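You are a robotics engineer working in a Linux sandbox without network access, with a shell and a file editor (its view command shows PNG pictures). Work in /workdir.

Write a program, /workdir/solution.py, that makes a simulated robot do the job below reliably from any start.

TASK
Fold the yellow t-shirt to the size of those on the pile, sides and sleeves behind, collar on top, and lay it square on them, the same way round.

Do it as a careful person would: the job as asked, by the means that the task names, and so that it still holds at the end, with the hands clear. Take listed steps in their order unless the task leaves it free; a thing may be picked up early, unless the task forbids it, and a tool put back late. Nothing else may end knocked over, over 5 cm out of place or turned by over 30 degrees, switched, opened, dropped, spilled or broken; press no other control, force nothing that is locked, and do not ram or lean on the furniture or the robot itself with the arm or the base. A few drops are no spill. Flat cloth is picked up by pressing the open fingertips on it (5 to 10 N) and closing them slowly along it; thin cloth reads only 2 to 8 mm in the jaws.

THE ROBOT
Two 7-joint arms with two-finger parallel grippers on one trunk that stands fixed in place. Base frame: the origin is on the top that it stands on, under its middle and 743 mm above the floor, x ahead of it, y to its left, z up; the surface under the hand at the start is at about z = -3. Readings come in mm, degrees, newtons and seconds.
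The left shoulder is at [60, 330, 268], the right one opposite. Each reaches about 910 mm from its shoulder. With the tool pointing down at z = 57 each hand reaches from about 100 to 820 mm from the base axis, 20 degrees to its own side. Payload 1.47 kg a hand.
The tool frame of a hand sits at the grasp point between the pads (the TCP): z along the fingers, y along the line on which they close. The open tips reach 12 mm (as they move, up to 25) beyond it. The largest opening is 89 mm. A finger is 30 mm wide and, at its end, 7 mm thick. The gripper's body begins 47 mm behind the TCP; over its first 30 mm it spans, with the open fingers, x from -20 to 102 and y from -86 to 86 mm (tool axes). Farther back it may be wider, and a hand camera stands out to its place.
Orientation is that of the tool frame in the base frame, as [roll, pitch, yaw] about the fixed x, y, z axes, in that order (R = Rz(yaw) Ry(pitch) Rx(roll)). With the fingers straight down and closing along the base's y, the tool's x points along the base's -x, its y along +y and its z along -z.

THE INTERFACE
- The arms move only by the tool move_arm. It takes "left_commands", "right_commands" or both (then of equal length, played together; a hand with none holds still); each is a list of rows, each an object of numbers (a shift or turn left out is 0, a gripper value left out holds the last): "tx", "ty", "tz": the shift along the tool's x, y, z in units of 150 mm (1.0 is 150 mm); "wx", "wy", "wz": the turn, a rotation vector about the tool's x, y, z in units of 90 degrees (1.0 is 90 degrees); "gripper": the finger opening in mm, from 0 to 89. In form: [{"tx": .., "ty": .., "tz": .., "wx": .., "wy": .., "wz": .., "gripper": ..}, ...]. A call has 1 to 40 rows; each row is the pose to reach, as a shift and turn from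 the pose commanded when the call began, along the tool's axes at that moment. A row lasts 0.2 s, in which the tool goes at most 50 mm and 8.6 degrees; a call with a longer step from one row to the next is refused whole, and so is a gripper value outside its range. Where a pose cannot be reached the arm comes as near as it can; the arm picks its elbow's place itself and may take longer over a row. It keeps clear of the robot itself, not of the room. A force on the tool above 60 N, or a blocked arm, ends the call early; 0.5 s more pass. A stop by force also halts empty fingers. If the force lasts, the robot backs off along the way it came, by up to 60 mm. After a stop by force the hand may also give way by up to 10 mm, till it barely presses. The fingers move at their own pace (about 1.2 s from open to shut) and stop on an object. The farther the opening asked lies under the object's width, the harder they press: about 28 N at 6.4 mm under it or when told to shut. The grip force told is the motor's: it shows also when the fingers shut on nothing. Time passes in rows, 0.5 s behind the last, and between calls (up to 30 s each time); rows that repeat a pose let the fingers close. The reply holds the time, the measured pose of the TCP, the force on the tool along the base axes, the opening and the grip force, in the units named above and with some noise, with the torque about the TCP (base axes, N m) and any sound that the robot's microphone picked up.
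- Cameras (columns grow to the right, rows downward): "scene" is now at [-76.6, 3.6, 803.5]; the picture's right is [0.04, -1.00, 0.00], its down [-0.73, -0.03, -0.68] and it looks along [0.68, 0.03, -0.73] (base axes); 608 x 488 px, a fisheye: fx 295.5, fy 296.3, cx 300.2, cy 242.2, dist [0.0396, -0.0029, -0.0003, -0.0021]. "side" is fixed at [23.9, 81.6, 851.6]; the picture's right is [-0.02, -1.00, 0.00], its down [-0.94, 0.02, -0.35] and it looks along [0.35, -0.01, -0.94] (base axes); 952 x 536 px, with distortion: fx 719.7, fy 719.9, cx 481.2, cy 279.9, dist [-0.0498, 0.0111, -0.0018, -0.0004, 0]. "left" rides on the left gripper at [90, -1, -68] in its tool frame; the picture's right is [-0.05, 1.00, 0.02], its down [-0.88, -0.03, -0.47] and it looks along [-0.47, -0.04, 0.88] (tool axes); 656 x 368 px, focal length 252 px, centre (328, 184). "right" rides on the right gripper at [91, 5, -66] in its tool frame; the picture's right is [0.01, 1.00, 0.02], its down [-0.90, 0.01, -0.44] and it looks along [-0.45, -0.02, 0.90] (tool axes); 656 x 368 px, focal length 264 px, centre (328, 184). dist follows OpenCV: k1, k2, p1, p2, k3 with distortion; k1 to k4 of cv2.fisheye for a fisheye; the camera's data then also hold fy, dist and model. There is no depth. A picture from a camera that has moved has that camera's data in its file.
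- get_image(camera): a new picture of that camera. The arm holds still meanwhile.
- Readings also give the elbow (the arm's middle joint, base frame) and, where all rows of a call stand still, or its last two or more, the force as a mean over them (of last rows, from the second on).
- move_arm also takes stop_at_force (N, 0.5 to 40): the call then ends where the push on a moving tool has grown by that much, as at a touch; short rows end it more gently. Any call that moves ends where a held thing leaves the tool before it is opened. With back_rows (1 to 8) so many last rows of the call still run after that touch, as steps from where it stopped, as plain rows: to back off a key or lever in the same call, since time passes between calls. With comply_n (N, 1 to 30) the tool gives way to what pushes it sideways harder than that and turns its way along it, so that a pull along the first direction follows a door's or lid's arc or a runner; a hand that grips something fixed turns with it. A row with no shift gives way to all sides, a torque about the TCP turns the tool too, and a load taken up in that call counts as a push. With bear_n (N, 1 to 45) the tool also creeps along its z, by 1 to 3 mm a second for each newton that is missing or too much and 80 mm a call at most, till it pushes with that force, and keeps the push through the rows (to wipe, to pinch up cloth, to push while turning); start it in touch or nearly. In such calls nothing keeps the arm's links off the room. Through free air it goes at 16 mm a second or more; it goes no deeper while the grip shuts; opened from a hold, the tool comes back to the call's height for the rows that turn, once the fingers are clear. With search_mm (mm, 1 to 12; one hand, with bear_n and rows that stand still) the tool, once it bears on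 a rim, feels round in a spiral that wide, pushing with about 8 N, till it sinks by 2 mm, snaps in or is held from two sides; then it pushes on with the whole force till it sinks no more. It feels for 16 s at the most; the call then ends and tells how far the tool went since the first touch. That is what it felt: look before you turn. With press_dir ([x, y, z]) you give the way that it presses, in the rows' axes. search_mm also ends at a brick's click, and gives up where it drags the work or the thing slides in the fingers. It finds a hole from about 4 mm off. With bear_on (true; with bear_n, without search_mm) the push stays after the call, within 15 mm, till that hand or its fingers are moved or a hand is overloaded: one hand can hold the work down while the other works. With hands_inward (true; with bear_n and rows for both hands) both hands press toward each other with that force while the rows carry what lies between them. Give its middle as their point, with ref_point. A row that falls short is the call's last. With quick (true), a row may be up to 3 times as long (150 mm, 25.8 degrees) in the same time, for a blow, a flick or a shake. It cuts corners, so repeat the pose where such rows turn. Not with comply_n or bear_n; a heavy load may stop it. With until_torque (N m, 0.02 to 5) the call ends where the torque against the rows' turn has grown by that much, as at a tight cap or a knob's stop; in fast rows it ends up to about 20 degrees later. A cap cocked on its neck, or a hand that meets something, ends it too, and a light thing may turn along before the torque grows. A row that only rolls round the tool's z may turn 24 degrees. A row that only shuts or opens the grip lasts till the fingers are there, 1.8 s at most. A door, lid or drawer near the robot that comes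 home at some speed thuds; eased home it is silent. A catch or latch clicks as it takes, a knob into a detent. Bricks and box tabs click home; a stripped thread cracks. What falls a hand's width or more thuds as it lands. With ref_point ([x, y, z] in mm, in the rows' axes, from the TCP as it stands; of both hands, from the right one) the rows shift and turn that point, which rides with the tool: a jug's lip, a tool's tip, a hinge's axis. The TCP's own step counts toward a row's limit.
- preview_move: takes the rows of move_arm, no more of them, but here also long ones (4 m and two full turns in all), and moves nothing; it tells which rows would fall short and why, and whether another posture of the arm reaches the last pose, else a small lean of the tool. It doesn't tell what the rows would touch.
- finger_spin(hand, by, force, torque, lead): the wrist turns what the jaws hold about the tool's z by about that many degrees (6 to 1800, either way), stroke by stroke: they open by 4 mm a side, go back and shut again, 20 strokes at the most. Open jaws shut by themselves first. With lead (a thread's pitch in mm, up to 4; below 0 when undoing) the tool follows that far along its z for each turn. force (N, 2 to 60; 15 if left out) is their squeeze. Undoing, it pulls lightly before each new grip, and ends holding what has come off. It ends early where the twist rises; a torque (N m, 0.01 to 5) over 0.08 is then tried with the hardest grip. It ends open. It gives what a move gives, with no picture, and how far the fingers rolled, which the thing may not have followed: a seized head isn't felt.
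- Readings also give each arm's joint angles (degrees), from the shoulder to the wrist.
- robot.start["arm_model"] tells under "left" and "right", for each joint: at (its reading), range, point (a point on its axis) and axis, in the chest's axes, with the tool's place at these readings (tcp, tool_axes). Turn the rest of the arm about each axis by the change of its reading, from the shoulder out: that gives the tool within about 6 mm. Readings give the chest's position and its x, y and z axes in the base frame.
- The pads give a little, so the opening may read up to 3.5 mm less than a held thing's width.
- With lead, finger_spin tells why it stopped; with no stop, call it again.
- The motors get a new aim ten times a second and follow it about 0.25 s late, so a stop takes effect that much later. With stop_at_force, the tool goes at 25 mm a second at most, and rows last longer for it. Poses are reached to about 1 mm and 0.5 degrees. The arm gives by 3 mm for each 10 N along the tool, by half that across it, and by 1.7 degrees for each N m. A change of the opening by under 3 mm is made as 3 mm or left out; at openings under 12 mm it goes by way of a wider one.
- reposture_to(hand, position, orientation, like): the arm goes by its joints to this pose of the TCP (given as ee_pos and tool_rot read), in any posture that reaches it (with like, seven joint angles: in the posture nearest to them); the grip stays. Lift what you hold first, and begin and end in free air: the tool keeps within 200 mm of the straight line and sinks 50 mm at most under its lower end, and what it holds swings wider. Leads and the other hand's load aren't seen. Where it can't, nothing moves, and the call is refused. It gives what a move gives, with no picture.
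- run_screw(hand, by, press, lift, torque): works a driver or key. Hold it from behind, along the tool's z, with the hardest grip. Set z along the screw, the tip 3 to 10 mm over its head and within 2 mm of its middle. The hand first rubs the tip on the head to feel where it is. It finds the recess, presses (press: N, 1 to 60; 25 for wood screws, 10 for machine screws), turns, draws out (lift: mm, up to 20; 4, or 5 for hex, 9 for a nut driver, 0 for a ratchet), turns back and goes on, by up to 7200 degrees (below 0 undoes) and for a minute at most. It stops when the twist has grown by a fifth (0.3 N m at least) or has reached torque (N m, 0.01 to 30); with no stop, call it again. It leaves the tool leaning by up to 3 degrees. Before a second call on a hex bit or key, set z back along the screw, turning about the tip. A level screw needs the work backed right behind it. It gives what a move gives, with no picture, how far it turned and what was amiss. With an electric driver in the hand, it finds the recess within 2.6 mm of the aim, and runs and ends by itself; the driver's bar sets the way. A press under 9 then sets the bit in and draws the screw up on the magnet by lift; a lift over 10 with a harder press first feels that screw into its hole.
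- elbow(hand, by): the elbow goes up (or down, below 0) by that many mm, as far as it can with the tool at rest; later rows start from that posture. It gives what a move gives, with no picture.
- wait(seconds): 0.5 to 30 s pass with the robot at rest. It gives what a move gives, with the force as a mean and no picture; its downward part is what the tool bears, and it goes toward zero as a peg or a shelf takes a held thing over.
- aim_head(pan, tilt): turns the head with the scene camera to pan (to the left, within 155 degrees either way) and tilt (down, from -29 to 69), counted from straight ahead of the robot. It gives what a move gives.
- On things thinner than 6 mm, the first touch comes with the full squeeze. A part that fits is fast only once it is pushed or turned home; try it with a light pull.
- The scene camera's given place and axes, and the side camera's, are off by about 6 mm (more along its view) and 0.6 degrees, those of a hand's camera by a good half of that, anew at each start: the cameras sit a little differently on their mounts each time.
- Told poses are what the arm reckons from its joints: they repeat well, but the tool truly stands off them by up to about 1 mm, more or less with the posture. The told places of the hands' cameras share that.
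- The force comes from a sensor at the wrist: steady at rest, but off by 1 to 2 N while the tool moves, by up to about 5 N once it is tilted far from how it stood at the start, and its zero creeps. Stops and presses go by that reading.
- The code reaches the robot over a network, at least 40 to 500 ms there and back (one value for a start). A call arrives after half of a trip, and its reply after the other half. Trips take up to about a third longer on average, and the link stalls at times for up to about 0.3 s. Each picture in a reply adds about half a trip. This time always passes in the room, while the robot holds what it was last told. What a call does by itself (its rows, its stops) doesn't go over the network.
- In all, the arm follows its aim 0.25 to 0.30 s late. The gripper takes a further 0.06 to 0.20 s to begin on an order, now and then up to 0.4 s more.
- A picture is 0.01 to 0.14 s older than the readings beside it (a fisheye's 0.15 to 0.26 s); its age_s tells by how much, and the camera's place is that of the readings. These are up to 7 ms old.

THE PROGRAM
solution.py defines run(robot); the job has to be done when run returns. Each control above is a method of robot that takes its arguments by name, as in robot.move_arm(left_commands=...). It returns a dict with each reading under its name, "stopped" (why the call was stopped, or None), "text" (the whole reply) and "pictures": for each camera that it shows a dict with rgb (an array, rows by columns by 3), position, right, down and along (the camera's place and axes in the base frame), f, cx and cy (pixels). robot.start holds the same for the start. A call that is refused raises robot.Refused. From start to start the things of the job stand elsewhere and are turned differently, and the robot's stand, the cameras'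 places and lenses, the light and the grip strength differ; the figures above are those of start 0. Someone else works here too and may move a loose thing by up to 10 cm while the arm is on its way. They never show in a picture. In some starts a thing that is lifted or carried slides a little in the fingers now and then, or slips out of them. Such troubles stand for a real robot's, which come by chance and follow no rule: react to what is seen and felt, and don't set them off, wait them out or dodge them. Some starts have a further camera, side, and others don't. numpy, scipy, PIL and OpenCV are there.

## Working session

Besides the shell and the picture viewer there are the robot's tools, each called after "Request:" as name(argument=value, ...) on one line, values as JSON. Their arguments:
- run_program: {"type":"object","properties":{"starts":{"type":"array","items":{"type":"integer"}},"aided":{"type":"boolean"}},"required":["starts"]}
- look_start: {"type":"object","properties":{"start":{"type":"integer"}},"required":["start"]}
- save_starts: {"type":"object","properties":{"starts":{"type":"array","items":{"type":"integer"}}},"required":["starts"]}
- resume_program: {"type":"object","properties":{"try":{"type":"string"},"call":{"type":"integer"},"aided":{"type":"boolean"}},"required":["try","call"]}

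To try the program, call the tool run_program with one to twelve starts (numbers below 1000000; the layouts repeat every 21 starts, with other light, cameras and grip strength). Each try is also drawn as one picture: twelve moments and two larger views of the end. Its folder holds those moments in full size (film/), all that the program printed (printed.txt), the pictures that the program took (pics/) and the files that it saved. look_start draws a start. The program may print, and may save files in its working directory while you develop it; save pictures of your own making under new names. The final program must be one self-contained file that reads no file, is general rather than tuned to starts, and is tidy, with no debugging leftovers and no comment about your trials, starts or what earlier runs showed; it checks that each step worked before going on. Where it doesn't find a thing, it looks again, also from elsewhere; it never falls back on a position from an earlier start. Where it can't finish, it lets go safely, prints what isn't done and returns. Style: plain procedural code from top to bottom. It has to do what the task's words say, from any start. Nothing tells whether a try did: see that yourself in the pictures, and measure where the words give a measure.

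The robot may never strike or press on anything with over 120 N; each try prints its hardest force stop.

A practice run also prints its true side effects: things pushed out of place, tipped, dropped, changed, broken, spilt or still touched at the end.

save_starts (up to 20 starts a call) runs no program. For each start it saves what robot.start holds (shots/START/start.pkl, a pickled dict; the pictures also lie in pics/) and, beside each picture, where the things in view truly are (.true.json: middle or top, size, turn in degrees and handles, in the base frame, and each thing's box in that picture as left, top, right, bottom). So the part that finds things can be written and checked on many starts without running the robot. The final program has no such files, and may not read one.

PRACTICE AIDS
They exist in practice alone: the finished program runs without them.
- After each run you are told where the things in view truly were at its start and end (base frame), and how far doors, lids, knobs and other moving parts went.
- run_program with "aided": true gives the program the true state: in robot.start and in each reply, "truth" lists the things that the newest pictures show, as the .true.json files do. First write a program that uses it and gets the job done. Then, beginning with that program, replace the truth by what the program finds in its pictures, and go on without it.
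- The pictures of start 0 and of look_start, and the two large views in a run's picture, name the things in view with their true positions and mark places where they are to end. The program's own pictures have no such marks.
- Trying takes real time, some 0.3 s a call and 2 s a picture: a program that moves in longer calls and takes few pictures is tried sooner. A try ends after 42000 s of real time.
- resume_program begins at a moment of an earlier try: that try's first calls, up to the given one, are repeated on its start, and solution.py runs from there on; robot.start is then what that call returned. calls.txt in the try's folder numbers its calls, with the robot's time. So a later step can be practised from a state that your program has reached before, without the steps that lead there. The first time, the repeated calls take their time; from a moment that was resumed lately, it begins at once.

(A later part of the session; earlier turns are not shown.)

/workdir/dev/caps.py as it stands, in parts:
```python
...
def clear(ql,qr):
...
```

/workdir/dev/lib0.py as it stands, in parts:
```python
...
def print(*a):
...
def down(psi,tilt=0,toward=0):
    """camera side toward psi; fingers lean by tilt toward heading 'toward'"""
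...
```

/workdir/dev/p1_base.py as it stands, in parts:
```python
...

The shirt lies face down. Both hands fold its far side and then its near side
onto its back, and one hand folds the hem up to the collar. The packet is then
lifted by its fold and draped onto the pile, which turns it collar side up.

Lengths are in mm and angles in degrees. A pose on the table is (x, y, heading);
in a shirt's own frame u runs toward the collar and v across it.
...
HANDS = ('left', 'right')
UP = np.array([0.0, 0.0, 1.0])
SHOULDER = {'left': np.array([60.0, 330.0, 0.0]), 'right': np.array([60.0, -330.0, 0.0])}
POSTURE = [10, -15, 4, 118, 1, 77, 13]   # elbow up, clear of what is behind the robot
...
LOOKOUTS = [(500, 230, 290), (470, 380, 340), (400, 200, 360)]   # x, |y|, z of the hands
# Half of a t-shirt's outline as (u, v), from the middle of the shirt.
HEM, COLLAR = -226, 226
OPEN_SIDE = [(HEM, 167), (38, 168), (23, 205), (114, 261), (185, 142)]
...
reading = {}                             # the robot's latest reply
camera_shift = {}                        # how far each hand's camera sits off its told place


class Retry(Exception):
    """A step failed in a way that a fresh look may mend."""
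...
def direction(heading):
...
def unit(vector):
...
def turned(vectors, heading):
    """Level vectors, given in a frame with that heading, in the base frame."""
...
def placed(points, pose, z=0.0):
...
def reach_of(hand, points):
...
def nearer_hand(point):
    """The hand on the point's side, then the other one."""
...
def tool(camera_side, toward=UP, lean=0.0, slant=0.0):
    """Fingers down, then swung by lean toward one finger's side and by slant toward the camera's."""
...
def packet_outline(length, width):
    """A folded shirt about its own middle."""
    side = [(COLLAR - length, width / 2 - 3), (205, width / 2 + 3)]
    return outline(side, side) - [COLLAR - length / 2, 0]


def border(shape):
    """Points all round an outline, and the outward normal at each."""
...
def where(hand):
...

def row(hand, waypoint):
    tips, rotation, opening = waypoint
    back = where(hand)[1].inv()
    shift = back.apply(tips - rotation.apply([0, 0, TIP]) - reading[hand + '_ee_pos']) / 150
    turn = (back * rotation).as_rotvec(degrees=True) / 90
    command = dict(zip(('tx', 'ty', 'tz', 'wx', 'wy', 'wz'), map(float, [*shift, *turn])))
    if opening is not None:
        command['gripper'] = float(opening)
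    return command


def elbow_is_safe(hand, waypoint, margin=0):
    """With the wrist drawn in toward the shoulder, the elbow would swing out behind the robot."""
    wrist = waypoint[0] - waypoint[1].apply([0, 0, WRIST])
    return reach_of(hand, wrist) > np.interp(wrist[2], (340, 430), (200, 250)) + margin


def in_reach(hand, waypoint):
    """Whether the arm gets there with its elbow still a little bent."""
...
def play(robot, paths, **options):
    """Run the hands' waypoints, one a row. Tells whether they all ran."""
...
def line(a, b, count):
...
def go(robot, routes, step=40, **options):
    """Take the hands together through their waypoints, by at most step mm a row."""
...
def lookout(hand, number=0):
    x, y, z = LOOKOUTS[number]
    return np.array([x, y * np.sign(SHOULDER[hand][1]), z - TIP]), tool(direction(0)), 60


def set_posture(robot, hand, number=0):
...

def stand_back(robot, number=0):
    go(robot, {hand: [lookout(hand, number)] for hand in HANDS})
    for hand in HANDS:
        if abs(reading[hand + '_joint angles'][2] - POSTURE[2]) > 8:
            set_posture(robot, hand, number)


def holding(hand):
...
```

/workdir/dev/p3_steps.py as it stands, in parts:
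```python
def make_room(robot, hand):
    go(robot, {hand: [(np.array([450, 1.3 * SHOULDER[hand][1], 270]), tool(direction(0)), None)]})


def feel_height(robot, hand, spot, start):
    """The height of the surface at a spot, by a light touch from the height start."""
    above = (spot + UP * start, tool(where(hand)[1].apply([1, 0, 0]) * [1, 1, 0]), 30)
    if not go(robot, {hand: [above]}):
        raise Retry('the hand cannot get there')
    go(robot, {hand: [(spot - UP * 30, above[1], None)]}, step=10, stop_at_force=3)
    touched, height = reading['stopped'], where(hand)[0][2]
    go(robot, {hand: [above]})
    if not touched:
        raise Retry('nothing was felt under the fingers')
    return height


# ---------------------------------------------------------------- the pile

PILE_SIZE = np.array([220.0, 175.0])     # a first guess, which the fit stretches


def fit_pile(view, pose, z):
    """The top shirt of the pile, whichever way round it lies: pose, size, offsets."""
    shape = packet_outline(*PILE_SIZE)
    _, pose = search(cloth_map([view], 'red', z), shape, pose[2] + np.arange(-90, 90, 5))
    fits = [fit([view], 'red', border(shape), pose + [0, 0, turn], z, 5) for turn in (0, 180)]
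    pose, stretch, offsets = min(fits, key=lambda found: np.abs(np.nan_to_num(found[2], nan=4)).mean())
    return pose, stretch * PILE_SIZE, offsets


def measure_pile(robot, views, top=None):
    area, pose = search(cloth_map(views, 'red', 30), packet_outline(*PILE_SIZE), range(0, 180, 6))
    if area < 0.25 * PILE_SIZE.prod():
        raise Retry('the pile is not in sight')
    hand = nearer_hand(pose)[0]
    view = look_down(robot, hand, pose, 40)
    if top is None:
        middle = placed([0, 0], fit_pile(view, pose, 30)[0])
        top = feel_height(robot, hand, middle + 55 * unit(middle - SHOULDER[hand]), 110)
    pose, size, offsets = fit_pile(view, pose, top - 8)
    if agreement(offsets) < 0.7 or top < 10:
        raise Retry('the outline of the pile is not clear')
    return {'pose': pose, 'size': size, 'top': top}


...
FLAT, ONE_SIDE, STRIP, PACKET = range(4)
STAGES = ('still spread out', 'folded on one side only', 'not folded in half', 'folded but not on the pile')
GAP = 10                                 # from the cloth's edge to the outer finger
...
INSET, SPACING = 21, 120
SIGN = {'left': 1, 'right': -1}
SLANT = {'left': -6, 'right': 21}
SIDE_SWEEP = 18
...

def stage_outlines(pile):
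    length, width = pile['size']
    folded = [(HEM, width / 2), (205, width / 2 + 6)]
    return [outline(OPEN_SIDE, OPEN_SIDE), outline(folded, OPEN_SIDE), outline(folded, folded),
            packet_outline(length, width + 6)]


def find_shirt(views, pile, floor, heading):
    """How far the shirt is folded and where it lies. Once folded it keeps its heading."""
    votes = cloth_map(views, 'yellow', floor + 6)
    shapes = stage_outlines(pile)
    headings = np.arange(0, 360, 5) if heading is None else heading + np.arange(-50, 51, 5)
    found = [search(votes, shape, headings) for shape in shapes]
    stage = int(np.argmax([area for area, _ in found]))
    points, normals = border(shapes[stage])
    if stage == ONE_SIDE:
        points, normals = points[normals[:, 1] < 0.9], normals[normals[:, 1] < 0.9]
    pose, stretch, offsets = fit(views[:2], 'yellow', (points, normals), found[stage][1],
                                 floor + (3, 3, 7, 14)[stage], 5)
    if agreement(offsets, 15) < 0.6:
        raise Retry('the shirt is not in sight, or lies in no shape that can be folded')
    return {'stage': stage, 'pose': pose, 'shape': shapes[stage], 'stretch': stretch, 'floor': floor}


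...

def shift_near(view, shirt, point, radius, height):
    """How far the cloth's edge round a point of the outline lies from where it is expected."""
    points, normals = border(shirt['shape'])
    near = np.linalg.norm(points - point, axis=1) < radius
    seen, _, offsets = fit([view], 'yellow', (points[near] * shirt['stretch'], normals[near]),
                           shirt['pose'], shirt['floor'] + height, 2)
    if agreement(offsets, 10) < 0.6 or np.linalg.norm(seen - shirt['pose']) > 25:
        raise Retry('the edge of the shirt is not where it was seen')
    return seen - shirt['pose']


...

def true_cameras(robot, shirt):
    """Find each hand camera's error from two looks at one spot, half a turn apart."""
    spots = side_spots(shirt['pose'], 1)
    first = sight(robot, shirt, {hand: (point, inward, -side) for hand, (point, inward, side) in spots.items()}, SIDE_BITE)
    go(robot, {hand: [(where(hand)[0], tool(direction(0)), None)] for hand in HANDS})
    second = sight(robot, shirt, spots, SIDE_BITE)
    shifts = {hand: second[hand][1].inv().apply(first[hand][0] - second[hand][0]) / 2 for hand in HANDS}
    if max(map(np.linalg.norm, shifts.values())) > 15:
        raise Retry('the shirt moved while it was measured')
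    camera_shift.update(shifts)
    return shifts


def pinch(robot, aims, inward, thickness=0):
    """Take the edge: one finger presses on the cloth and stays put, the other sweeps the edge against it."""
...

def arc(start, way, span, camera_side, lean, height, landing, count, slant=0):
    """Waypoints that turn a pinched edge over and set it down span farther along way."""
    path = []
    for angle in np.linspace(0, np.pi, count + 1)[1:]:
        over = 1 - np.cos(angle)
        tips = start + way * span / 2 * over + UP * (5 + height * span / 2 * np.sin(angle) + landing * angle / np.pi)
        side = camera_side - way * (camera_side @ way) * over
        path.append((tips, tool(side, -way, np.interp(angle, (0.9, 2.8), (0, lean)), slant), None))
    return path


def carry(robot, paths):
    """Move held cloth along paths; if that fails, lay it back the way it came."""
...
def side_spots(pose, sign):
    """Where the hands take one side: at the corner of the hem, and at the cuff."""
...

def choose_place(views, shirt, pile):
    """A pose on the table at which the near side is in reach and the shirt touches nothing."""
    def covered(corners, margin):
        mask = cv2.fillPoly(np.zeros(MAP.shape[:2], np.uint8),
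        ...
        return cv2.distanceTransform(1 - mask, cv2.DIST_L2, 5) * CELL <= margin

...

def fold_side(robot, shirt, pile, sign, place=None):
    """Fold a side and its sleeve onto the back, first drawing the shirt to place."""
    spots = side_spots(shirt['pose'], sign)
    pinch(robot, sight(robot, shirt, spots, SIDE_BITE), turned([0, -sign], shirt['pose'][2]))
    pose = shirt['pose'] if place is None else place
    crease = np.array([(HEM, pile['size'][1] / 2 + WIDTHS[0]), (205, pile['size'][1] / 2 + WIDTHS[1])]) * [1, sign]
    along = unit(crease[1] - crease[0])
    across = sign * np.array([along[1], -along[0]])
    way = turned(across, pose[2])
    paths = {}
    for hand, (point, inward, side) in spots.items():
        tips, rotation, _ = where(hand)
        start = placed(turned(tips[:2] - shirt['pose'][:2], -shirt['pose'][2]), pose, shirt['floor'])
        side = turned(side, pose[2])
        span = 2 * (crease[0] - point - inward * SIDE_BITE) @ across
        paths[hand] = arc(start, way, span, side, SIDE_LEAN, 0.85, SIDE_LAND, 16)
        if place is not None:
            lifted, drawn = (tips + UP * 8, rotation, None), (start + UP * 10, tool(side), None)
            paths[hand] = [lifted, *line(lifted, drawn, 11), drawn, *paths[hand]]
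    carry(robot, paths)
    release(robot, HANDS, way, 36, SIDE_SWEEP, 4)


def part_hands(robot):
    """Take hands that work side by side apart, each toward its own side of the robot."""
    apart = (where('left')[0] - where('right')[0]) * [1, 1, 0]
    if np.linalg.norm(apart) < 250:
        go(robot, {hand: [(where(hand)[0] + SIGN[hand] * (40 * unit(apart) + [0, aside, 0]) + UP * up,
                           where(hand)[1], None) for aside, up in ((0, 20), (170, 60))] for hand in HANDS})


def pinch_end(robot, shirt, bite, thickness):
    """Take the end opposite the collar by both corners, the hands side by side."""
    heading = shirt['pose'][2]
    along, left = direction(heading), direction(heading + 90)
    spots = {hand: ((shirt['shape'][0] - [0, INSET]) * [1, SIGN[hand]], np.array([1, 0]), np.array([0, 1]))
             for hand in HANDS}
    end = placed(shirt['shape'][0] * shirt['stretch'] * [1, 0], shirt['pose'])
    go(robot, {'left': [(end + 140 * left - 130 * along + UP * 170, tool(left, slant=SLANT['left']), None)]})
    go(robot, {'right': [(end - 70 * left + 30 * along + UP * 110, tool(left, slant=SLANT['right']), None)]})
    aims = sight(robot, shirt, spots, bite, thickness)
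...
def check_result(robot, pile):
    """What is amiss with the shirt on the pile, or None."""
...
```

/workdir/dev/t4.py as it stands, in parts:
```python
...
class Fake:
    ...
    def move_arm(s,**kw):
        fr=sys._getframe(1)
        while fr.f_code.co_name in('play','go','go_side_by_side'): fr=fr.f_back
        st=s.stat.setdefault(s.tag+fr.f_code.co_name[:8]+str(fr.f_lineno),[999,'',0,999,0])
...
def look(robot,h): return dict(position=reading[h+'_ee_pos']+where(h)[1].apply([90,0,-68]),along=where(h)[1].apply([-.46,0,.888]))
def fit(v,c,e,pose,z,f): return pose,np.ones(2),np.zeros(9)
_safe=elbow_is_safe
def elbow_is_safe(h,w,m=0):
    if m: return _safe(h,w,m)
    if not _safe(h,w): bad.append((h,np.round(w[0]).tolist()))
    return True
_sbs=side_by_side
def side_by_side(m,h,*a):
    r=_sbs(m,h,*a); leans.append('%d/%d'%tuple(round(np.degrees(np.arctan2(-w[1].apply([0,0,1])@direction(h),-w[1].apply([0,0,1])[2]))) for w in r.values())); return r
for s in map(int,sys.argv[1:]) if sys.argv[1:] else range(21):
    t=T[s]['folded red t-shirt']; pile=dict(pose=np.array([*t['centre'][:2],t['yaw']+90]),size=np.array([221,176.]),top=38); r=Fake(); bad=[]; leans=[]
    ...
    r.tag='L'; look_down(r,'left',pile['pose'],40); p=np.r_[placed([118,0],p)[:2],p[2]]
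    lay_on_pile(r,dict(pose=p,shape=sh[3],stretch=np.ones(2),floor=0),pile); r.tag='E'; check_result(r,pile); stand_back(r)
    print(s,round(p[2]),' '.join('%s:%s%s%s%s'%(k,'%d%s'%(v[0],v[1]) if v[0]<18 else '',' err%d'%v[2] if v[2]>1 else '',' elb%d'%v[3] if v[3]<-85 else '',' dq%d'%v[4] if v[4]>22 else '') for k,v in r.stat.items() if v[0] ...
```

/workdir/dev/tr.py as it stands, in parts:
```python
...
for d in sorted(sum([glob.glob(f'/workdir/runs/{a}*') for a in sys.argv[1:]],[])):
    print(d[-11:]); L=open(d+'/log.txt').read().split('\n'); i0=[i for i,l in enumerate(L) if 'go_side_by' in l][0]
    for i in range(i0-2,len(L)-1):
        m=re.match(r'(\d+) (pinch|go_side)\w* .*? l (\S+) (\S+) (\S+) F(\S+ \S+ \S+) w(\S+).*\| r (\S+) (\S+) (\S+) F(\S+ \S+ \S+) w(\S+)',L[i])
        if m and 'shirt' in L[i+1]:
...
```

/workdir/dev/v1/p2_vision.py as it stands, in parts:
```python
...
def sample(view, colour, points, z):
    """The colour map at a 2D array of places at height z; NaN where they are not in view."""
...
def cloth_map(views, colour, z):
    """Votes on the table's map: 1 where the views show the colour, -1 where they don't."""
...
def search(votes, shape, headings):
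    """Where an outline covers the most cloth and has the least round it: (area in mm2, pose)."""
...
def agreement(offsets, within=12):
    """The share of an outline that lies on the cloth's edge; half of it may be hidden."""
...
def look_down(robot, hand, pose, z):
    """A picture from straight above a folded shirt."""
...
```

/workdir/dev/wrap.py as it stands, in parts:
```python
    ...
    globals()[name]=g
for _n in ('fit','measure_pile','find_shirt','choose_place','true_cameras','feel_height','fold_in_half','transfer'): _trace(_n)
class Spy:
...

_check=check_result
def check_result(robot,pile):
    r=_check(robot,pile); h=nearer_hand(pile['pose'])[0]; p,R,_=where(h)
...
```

```bash
cd /workdir/dev; mkdir -p v2; cp p1_base.py p2_vision.py p3_steps.py v2/
python3 - <<'E'
s=open('p1_base.py').read()
s=s.replace('''The shirt lies face down. Both hands fold its far side and then its near side
onto its back, and one hand folds the hem up to the collar. The packet is then
lifted by its fold and draped onto the pile, which turns it collar side up.
''','''The shirt lies face down. Both hands fold its far side and then its near side
onto its back, and one hand folds the hem up to the collar. Both hands then lift
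the packet by its fold and drape it onto the pile, which turns it collar side up.
Before each step the cameras tell how far the shirt is folded and where it lies.
''')
s=s.replace('''UP = np.array''','''SIGN = {'left': 1, 'right': -1}
UP = np.array''')
s=s.replace("y * np.sign(SHOULDER[hand][1])","y * SIGN[hand]")
s=s.replace("(340, 430), (200, 250)) + margin","(340, 430, 500), (200, 250, 262)) + margin")
s=s.replace('''def stand_back(robot, number=0):
''','''def part_hands(robot):
    """Raise hands that work side by side, and draw the outstretched one to its own side."""
    near, far = sorted(HANDS, key=lambda hand: reach_of(hand, where(hand)[0]))
    apart = (where(far)[0] - where(near)[0]) * LEVEL
    if np.linalg.norm(apart) < 200:
        outward = unit(where(near)[0] * LEVEL - SHOULDER[near])
        go(robot, {near: [(where(near)[0] + 30 * outward + 100 * UP, upright(near), None)],
                   far: [(where(far)[0] + 80 * unit(apart) + [0, 90 * SIGN[far], 100], where(far)[1], None)]})


def stand_back(robot, number=0):
    part_hands(robot)
''').replace('''SHOULDER = {''','''LEVEL = np.array([1.0, 1.0, 0.0])
SHOULDER = {''').replace('''def row(hand''','''def upright(hand):
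    return tool(where(hand)[1].apply([1, 0, 0]) * LEVEL)


def drawn_back(waypoint, distance, opening=None):
    return waypoint[0] - waypoint[1].apply([0, 0, distance]), waypoint[1], opening


def row(hand''')
s=s.rstrip('\n')+'''


def make_room(robot, hand):
    go(robot, {hand: [(np.array([450, 430 * SIGN[hand], 270]), tool(direction(0)), None)]})


def feel_height(robot, hand, spot, start):
    """The height of the surface at a spot, by a light touch from the height start."""
    above = (spot + UP * start, upright(hand), 30)
    if not go(robot, {hand: [above]}):
        raise Retry('the hand cannot get to where it should feel')
    go(robot, {hand: [(spot - UP * 30, above[1], None)]}, step=10, stop_at_force=3)
    touched, height = reading['stopped'], where(hand)[0][2]
    go(robot, {hand: [above]})
    if not touched:
        raise Retry('nothing was felt under the fingers')
    return height


'''
open('p1_base.py','w').write(s)
s=open('p2_vision.py').read().replace("np.sign(SHOULDER[hand][1])","SIGN[hand]"); open('p2_vision.py','w').write(s)

old=open('p3_steps.py').read()
def fn(name):
    a=old.index('def %s('%name); b=old.index('\n\n\n',a); return old[a:b]+'\n\n\n'
s='''# ---------------------------------------------------------------- the pile

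PILE_SIZE = np.array([220.0, 175.0])     # a first guess, which the fit stretches


'''+fn('fit_pile')+fn('measure_pile')+'''def pile_under_hands(robot, pile):
    """The pile's pose as the hands see it past the shirt that hangs from them."""
    views = [look(robot, hand) for hand in HANDS]
    for view in views:
        hidden = cv2.morphologyEx((view['yellow'] > 0.3).astype(np.uint8), cv2.MORPH_OPEN, np.ones((5, 5)))
        view['red'][cv2.dilate(hidden, np.ones((9, 9))) > 0] = np.nan
    shape, z = packet_outline(*pile['size']), pile['top'] - 8
    _, pose = search(cloth_map(views, 'red', z), shape, pile['pose'][2] + np.arange(-40, 41, 5))
    for guess in (pile['pose'], pose):
        pose, _, offsets = fit(views, 'red', border(shape), guess, z, 3)
        if agreement(offsets) > 0.7:
            return pose
    raise Retry('the pile is not where it was seen')


def on_pile(views, pile):
    inside = placed(np.dstack(np.meshgrid(*[np.linspace(-0.4, 0.4, 9)] * 2)) * pile['size'], pile['pose'])
    return any(np.mean(sample(view, 'yellow', inside, pile['top'] + 20) > 0.25) > 0.4 for view in views)


# ------------------------------------------------------- finding the shirt

FLAT, ONE_SIDE, STRIP, PACKET = range(4)
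STAGES = ('still spread out', 'folded on one side only', 'not folded in half', 'folded but not on the pile')


'''+fn('stage_outlines')+fn('find_shirt')+fn('shift_near')+'''# ---------------------------------------------------------- handling cloth

GAP = 10                                 # from the cloth's edge to the outer finger
SIDE_BITE, HEM_BITE, FOLD_BITE = 30, 42, 40   # from the cloth's edge to the inner finger
SLANT = {'left': -6, 'right': 21}        # keeps hands that work side by side clear of each other
LEAST_SPACING = 122                      # between their fingertips


def sight(robot, shirt, spots, bite, thickness=0, slanted=False):
    """Hover over each hand's spot on the edge: (point, inward, camera side) in the shirt's frame.

    Gives the waypoints at which the open fingers stand astride the edge, as seen from close by.
    """
    pose, opening = shirt['pose'], bite + GAP
    lean = np.degrees(np.arcsin(thickness / opening))
    aims = {hand: (placed(point * shirt['stretch'] + inward * (bite - opening / 2), pose, shirt['floor']),
                   tool(turned(side, pose[2]), turned(inward, pose[2]), lean, SLANT[hand] * slanted), opening)
            for hand, (point, inward, side) in spots.items()}
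    if not go(robot, {hand: [drawn_back(aim, 58 + 2 * thickness, opening)] for hand, aim in aims.items()}):
        raise Retry('the edge of the shirt is out of reach')
    radius = 110 if len(spots) == 1 else 65
    for hand, (tips, rotation, _) in aims.items():
        shift = shift_near(look(robot, hand), shirt, spots[hand][0], radius, 3 + thickness)
        aims[hand] = (tips + shift, rotation, opening)
    return aims


'''+fn('pinch').replace('[1, 1, 0]','LEVEL')+fn('arc').replace(', slant=0','').replace(', slant)',')')+'''def carry(robot, routes, step=45):
    """Take held cloth through waypoints, and note the way that it has come."""
    arrived = go(robot, routes, step)
    for hand, route in routes.items():
        passed = np.argmin([np.linalg.norm(tips - where(hand)[0]) for tips, _, _ in route])
        trail.setdefault(hand, []).extend(route[:passed + 1])
    if not all(map(holding, routes)):
        raise Retry('the cloth slipped out of the fingers')
    if not arrived:
        raise Retry('the arms could not carry the cloth on')


def release(robot, hands, way, opening, sweep):
    """Open while moving on by sweep, so that the pinched edge falls flat and leaves the fingers."""
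    moves = [(on, 4) for on in range(0, sweep + 1, 6)]
    moves += [(sweep + on, up) for on, up in ((2, 9), (5, 16), (12, 26), (20, 44), (20, 74))]
    play(robot, {hand: [(where(hand)[0] + way * on + UP * up, where(hand)[1], opening) for on, up in moves]
                 for hand in hands})


def let_go(robot):
    """Lay held cloth back the way it came, open the fingers and raise them."""
    if trail and any(map(holding, trail)):
        count = min(map(len, trail.values()))
        go(robot, {hand: [drawn_back(waypoint, 0 if holding(hand) else 15) for waypoint in route[count - 1::-1]]
                   for hand, route in trail.items()})
    for rise in (4, 4, 70):
        go(robot, {hand: [drawn_back(where(hand), rise * (where(hand)[0][2] < 100), 45)] for hand in HANDS})


# --------------------------------------------------------------- the steps

TAPER = 11                               # the creases close in toward the hem, which is to lie hidden
FOLD_BULGE = 7                           # what the bend of the fold adds to the collar's half
HANG = 222                               # the hands' height over the pile while the packet hangs free


'''+fn('side_spots')+'''def true_cameras(robot, shirt):
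    """Find each hand camera's error from two looks at one spot, half a turn apart."""
    spots = side_spots(shirt['pose'], 1)
    about_face = {hand: (point, inward, -side) for hand, (point, inward, side) in spots.items()}
    first = sight(robot, shirt, about_face, SIDE_BITE)
    go(robot, {hand: [(where(hand)[0], tool(direction(0)), None)] for hand in HANDS})
    second = sight(robot, shirt, spots, SIDE_BITE)
    shifts = {hand: second[hand][1].inv().apply(first[hand][0] - second[hand][0]) / 2 for hand in HANDS}
    if max(map(np.linalg.norm, shifts.values())) > 15:
        raise Retry('the shirt moved while it was measured')
    camera_shift.update(shifts)


'''+fn('choose_place')+'''def fold_side(robot, shirt, pile, sign, place=None):
    """Fold a side and its sleeve onto the back, first drawing the shirt to place."""
    spots = side_spots(shirt['pose'], sign)
    pinch(robot, sight(robot, shirt, spots, SIDE_BITE), turned([0, -sign], shirt['pose'][2]))
    pose = shirt['pose'] if place is None else place
    half_width = pile['size'][1] / 2 - 1
    crease = np.array([(HEM, half_width - TAPER), (SHOULDERS, half_width + TAPER)]) * [1, sign]
    along = unit(crease[1] - crease[0])
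    across = sign * np.array([along[1], -along[0]])
    way = turned(across, pose[2])
    routes = {}
    for hand, (point, inward, side) in spots.items():
        tips, rotation, _ = where(hand)
        start = placed(turned(tips[:2] - shirt['pose'][:2], -shirt['pose'][2]), pose, shirt['floor'])
        side = turned(side, pose[2])
        span = 2 * (crease[0] - point - inward * SIDE_BITE) @ across
        routes[hand] = arc(start, way, span, side, lean=25, height=0.85, landing=10, count=16)
        if place is not None:
            lifted, drawn = (tips + UP * 8, rotation, None), (start + UP * 10, tool(side), None)
            routes[hand] = [lifted, *line(lifted, drawn, 11), drawn, *routes[hand]]
    carry(robot, routes)
    release(robot, HANDS, way, opening=36, sweep=18)


def fold_in_half(robot, shirt, pile, views):
    """Fold the hem up to the collar, leaving the collar's half as long as the pile."""
    way, left = direction(shirt['pose'][2]), direction(shirt['pose'][2] + 90)
    hand, idle = nearer_hand(way)
    collar = placed(COLLAR * ALONG * shirt['stretch'], shirt['pose'])
    collar += shift_near(views[HANDS.index(hand)], shirt, COLLAR * ALONG, 110, 5)
    make_room(robot, idle)
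    aims = sight(robot, shirt, {hand: (HEM * ALONG, ALONG, ACROSS)}, HEM_BITE, thickness=4)
    pinch(robot, aims, way, thickness=4)
    inner_finger = aims[hand][0] + way * aims[hand][2] / 2
    span = 2 * ((collar - inner_finger) @ way - pile['size'][0] - FOLD_BULGE)
    start = where(hand)[0] * LEVEL + UP * shirt['floor']
    carry(robot, {hand: arc(start, way, span, left, lean=18, height=0.92, landing=26, count=24)})
    release(robot, [hand], way, opening=40, sweep=30)


def measure_packet(robot, shirt):
    make_room(robot, 'right')
    view = look_down(robot, 'left', shirt['pose'], shirt['floor'])
    pose, stretch, offsets = fit([view], 'yellow', border(shirt['shape']), shirt['pose'], shirt['floor'] + 12, 5)
    go(robot, {'left': [lookout('left')]})
    if agreement(offsets, 15) < 0.6:
        raise Retry('the folded shirt is not where it was seen')
    return dict(shirt, pose=pose, stretch=stretch)


def pinch_fold(robot, shirt):
    """Take the packet by both corners of its fold, the hands side by side."""
    way, left = direction(shirt['pose'][2]), direction(shirt['pose'][2] + 90)
    corner = shirt['shape'][0]
    fold = placed(corner * ALONG, shirt['pose'])
    for hand, approach in (('left', 140 * left - 130 * way + 170 * UP), ('right', 30 * way - 70 * left + 110 * UP)):
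        if not go(robot, {hand: [(fold + approach, tool(left, slant=SLANT[hand]), None)]}):
            raise Retry('the fold is out of reach')
    spots = {hand: ((corner - 21 * ACROSS) * [1, SIGN[hand]], ALONG, ACROSS) for hand in HANDS}
    aims = sight(robot, shirt, spots, FOLD_BITE, thickness=6, slanted=True)
    too_close = max(LEAST_SPACING - (aims['left'][0] - aims['right'][0]) @ left, 0)
    aims = {hand: (aim[0] + SIGN[hand] * left * too_close / 2, *aim[1:]) for hand, aim in aims.items()}
    pinch(robot, aims, way, thickness=6)


def side_by_side(stations, spacing):
    """Routes that keep the fold level and taut through stations: (its middle, heading, backward lean).

    The hands lean alike as far as the arms allow, since a twisted fold swings the halves apart.
    """
    routes = {hand: [] for hand in HANDS}
    for middle, heading, lean in stations:
        way, left = direction(heading), direction(heading + 90)
        for hand in reversed(nearer_hand(middle)):
            leans = np.arange(-60, 61)
            for lean in leans[np.argsort(np.abs(leans - lean))]:
                waypoint = (middle + SIGN[hand] * left * spacing / 2, tool(left, -way, lean, SLANT[hand]), None)
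                if in_reach(hand, waypoint) and elbow_is_safe(hand, waypoint, margin=15):
                    break
            else:
                raise Retry('the two hands cannot both reach where the shirt should go')
            routes[hand].append(waypoint)
    return routes


def between_hands():
    return (where('left')[0] + where('right')[0]) / 2


def bring_over_pile(robot, pile, heading, spacing):
    """Lift the packet till it hangs, and take it over the pile, following that if it is moved."""
    start = between_hands()
    lift = 20 * direction(heading) + [35, 0, HANG]
    stations = [(start + lift * [on, on, up], heading, lean)
                for on, up, lean in ((0, 0.03, -8), (0, 0.15, -20), (0.1, 0.45, -20), (0.6, 0.8, -10), (1, 1, 0))]
    carry(robot, side_by_side(stations, spacing), step=18)
    for _ in range(3):
        start, heading, lean = stations[-1]
        shift = placed([10, 0], pile['pose'], pile['top'] + HANG) - start
        turn = (pile['pose'][2] - heading) % 360 - 180
        stations = [(start + shift * share, heading + turn * share, lean + (20 - lean) * share)
                    for share in np.linspace(0, 1, 13)[1:]]
        carry(robot, side_by_side(stations, spacing), step=27)
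        pose = pile_under_hands(robot, pile)
        if np.all(np.abs(pose - pile['pose']) < [10, 10, 5]):
            return
        pile['pose'] = pose
    raise Retry('the pile does not stay in its place')


def lay_on_pile(robot, shirt, pile):
    """Set the hanging packet's collar down on the pile's collar, and draw the fold on to the other end."""
    pinch_fold(robot, shirt)
    spacing = np.linalg.norm(where('left')[0] - where('right')[0])
    bring_over_pile(robot, pile, shirt['pose'][2], spacing)

    frame = pile['pose'] + [0, 0, 180]
    way = direction(frame[2])

    def drape(*stops):
        return side_by_side([(placed([on, -4], frame, pile['top'] + up), frame[2], lean)
                             for on, up, lean in stops], spacing)

    first = 5 - pile['size'][0] / 2
    last = -shirt['shape'][0, 0] * shirt['stretch'][0] - FOLD_BEYOND
    last -= FOLD_THROW * drape((last, 20, 15))['left'][0][1].apply([0, 0, 1]) @ way
    carry(robot, drape((first + 10, HANG - 4, 40), (first, 184, 42), (first + 45, 163, 38),
                       (10, 115, 28), (last - 25, 58, 20), (last, 20, 15)), step=15)
    go(robot, {hand: [drawn_back((where(hand)[0] + way * on, where(hand)[1]), back, 36)
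                      for on, back in ((0, 0), (0, 0), (3, 2), (8, 10), (18, 34))] for hand in HANDS}, step=22)
    if any(map(holding, HANDS)):
        raise Retry('the fingers did not let go of the shirt')


def faults_on_pile(robot, pile):
    """What is amiss with the shirt as it lies on the pile."""
    view = look_down(robot, nearer_hand(pile['pose'])[0], pile['pose'], pile['top'])
    edge = border(packet_outline(*pile['size']))
    pose, stretch, offsets = fit([view], 'yellow', edge, pile['pose'], pile['top'] + 12, 5)
    oversize = np.abs(stretch - 1) * pile['size']
    shift = np.abs(turned(pose - pile['pose'], -pile['pose'][2])[:2])
    faults = {'is not the size of the others': oversize.max() > 25,
              'does not lie square on them': (shift + oversize / 2).max() > 25 or abs(pose - pile['pose'])[2] > 10,
              'has uneven edges': agreement(offsets, 15) < 0.85}
    return [fault for fault, found in faults.items() if found]


def run(robot):
    camera_shift.clear()
    reading.update(robot.start)
    reading.update(robot.aim_head(pan=0, tilt=62))
    waiting = [hand for hand in HANDS if not set_posture(robot, hand)]
    if not all(set_posture(robot, hand) for hand in waiting):
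        print('Not done: the shirt is not folded, as the arms cannot take up their working posture.')
        return
    floor, pile, heading, failures, undone = None, None, None, 0, STAGES[FLAT]
    for _ in range(14):
        try:
            trail.clear()
            stand_back(robot, failures % len(LOOKOUTS))
            views = [look(robot, camera) for camera in (*HANDS, 'scene')]
            if pile is None:
                pile = measure_pile(robot, views)
            if undone == STAGES[PACKET] and on_pile(views, pile):
                undone = ' and '.join(faults_on_pile(robot, pile))
                break
            if floor is None:
                spot = placed([-170, 100], find_shirt(views, pile, 0, heading)['pose'])
                floor = feel_height(robot, nearer_hand(pile['pose'])[0], spot, 50) - 3
            shirt = find_shirt(views, pile, floor, heading)
            heading, undone = shirt['pose'][2], STAGES[shirt['stage']]
            if shirt['stage'] == FLAT:
                if not camera_shift:
                    true_cameras(robot, shirt)
                fold_side(robot, shirt, pile, 1, choose_place(views, shirt, pile))
            elif shirt['stage'] == ONE_SIDE:
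                fold_side(robot, shirt, pile, -1)
            elif shirt['stage'] == STRIP:
                fold_in_half(robot, shirt, pile, views)
            else:
                pile = measure_pile(robot, views, pile['top'])
                lay_on_pile(robot, measure_packet(robot, shirt), pile)
            failures = 0
        except (Retry, robot.Refused) as reason:
            print(f'A step failed: {reason}.')
            let_go(robot)
            failures += 1
            if failures > 3:
                break
    stand_back(robot)
    if undone:
        print(f'Not done: the shirt {undone}.')
'''
s=s.replace("STAGES = ('still spread out', 'folded on one side only', 'not folded in half', 'folded but not on the pile')","STAGES = ('is not folded', 'is folded on one side only', 'is not folded in half', 'is not on the pile')")
s=s.replace('''HANG = 222                               # the hands' height over the pile while the packet hangs free
''','''HANG = 222                               # the hands' height over the pile while the packet hangs free
FOLD_BEYOND = 34                         # how far the fold comes to lie beyond upright fingers
FOLD_THROW = 27                          # and how much farther, were they to point straight ahead
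''').replace("(205, width / 2 + 6)","(SHOULDERS, width / 2 + 6)")
open('p3_steps.py','w').write(s)
s=open('p1_base.py').read()
s=s.replace("HEM, COLLAR = -226, 226","ALONG, ACROSS = np.eye(2)\nHEM, SHOULDERS, COLLAR = -226, 205, 226").replace("(205, width / 2 + 3)","(SHOULDERS, width / 2 + 3)")
s=s.replace('''sits off its told place
''','''sits off its told place
trail = {}                               # the waypoints by which each hand has brought what it holds
''')
open('p1_base.py','w').write(s)
for f in ('p1_base.py','p3_steps.py'):
    s=open(f).read().replace('SHOULDERS','YOKE'); open(f,'w').write(s)
s=open('wrap.py').read()
s=s.replace("'true_cameras','feel_height','fold_in_half','transfer')","'feel_height','measure_packet','pile_under_hands','on_pile','faults_on_pile')")
s=s.replace("_check=check_result\ndef check_result","_check=faults_on_pile\ndef faults_on_pile").replace("in('play','go',","in('play','go','carry',")
open('wrap.py','w').write(s)
s=open('t4.py').read()
a=s.index('_sbs=side'); b=s.index('for s in map'); s=s[:a]+"def pile_under_hands(r,p): return p['pose']\ndef holding(h): return sys._getframe(1).f_code.co_name!='lay_on_pile'\n"+s[b:]
s=s.replace("    lay_on_pile(r,dict(pose=p,shape=sh[3],stretch=np.ones(2),floor=0),pile); r.tag='E'; check_result(r,pile); stand_back(r)",
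"""    S=measure_packet(r,dict(pose=p,shape=sh[3],stretch=np.ones(2),floor=0)); trail.clear()
    if os.environ.get('BACK'):
        pinch_fold(r,S); bring_over_pile(r,pile,p[2],134); r.tag='B'; let_go(r); stand_back(r,1)
    else: lay_on_pile(r,S,pile); r.tag='E'; stand_back(r); faults_on_pile(r,pile); stand_back(r)""").replace("'go_side_by_side'","'carry'").replace(",*leans[2:5],'|',*leans[-7:]","")
open('t4.py','w').write(s)
E
python3 t4.py | sed 's/\[\]//' | awk 'NF>2'; echo; BACK=1 python3 t4.py | sed 's/\[\]//' | awk 'NF>2'
```

```text
Traceback (most recent call last):
  File "/workdir/dev/t4.py", line 41, in <module>
    else: lay_on_pile(r,S,pile); r.tag='E'; stand_back(r); faults_on_pile(r,pile); stand_back(r)
          ~~~~~~~~~~~^^^^^^^^^^
  File "/workdir/dev/p3_steps.py", line 362, in lay_on_pile
    bring_over_pile(robot, pile, shirt['pose'][2], spacing)
    ~~~~~~~~~~~~~~~^^^^^^^^^^^^^^^^^^^^^^^^^^^^^^^^^^^^^^^^
  File "/workdir/dev/p3_steps.py", line 343, in bring_over_pile
    carry(robot, side_by_side(stations, spacing), step=18)
                 ~~~~~~~~~~~~^^^^^^^^^^^^^^^^^^^
  File "/workdir/dev/p3_steps.py", line 325, in side_by_side
    if in_reach(hand, waypoint) and elbow_is_safe(hand, waypoint, margin=15):
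                                    ~~~~~~~~~~~~~^^^^^^^^^^^^^^^^^^^^^^^^^^^
TypeError: elbow_is_safe() got an unexpected keyword argument 'margin'
Traceback (most recent call last):
  File "/workdir/dev/t4.py", line 40, in <module>
    pinch_fold(r,S); bring_over_pile(r,pile,p[2],134); r.tag='B'; let_go(r); stand_back(r,1)
                     ~~~~~~~~~~~~~~~^^^^^^^^^^^^^^^^^
  File "/workdir/dev/p3_steps.py", line 343, in bring_over_pile
    carry(robot, side_by_side(stations, spacing), step=18)
                 ~~~~~~~~~~~~^^^^^^^^^^^^^^^^^^^
  File "/workdir/dev/p3_steps.py", line 325, in side_by_side
    if in_reach(hand, waypoint) and elbow_is_safe(hand, waypoint, margin=15):
                                    ~~~~~~~~~~~~~^^^^^^^^^^^^^^^^^^^^^^^^^^^
TypeError: elbow_is_safe() got an unexpected keyword argument 'margin'
```

```bash
cd /workdir/dev; sed -i 's/def elbow_is_safe(h,w,m=0)/def elbow_is_safe(h,w,margin=0)/; s/if m: return _safe(h,w,m)/if margin: return _safe(h,w,margin)/; s/v\[4\]>22/v[4]>28/g' t4.py; python3 t4.py 2>&1 | sed 's/\[\]//' | awk 'NF>2'; echo; BACK=1 python3 t4.py 2>&1| sed 's/\[\]//' | awk 'NF>2'
```

```text
3 -80 Lbring_ov350: elb-86 Llay_on_p374: elb-90 

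0 -83 Blet_go176: dq29 
2 -61 Blet_go176: dq51 
3 -80 Lbring_ov350: elb-86 Blet_go173: elb-86 Blet_go176: dq28 
4 -97 Blet_go176: dq34 
5 -76 Blet_go176: dq37 
6 -92 Blet_go176: dq34 
7 -97 Blet_go173: dq30 
8 -70 Blet_go176: dq46 
11 -76 Blet_go176: dq40 
12 -82 Blet_go176: dq39 
13 -98 Blet_go176: dq30 
14 -77 Blet_go176: dq45 
15 -73 Blet_go176: dq41 
16 -100 Blet_go176: dq33 
17 -82 Blet_go176: dq33 
18 -98 Blet_go176: dq34 
20 -79 Blet_go176: dq36 
```

```bash
cd /workdir/dev; sed -i 's/< 100), 45)\] for hand in HANDS})/< 100), 45)] for hand in HANDS}, step=20)/' p3_steps.py; cat p1_base.py p2_vision.py p3_steps.py wrap.py > ../solution.py; python3 -c "import ast;ast.parse(open('../solution.py').read())"; sed -i "s/'go_side_by' in l/'bring_over' in l/; s/(pinch|go_side)/(pinch|bring_over|lay_on)/" tr.py
```

```text
(no output)
```

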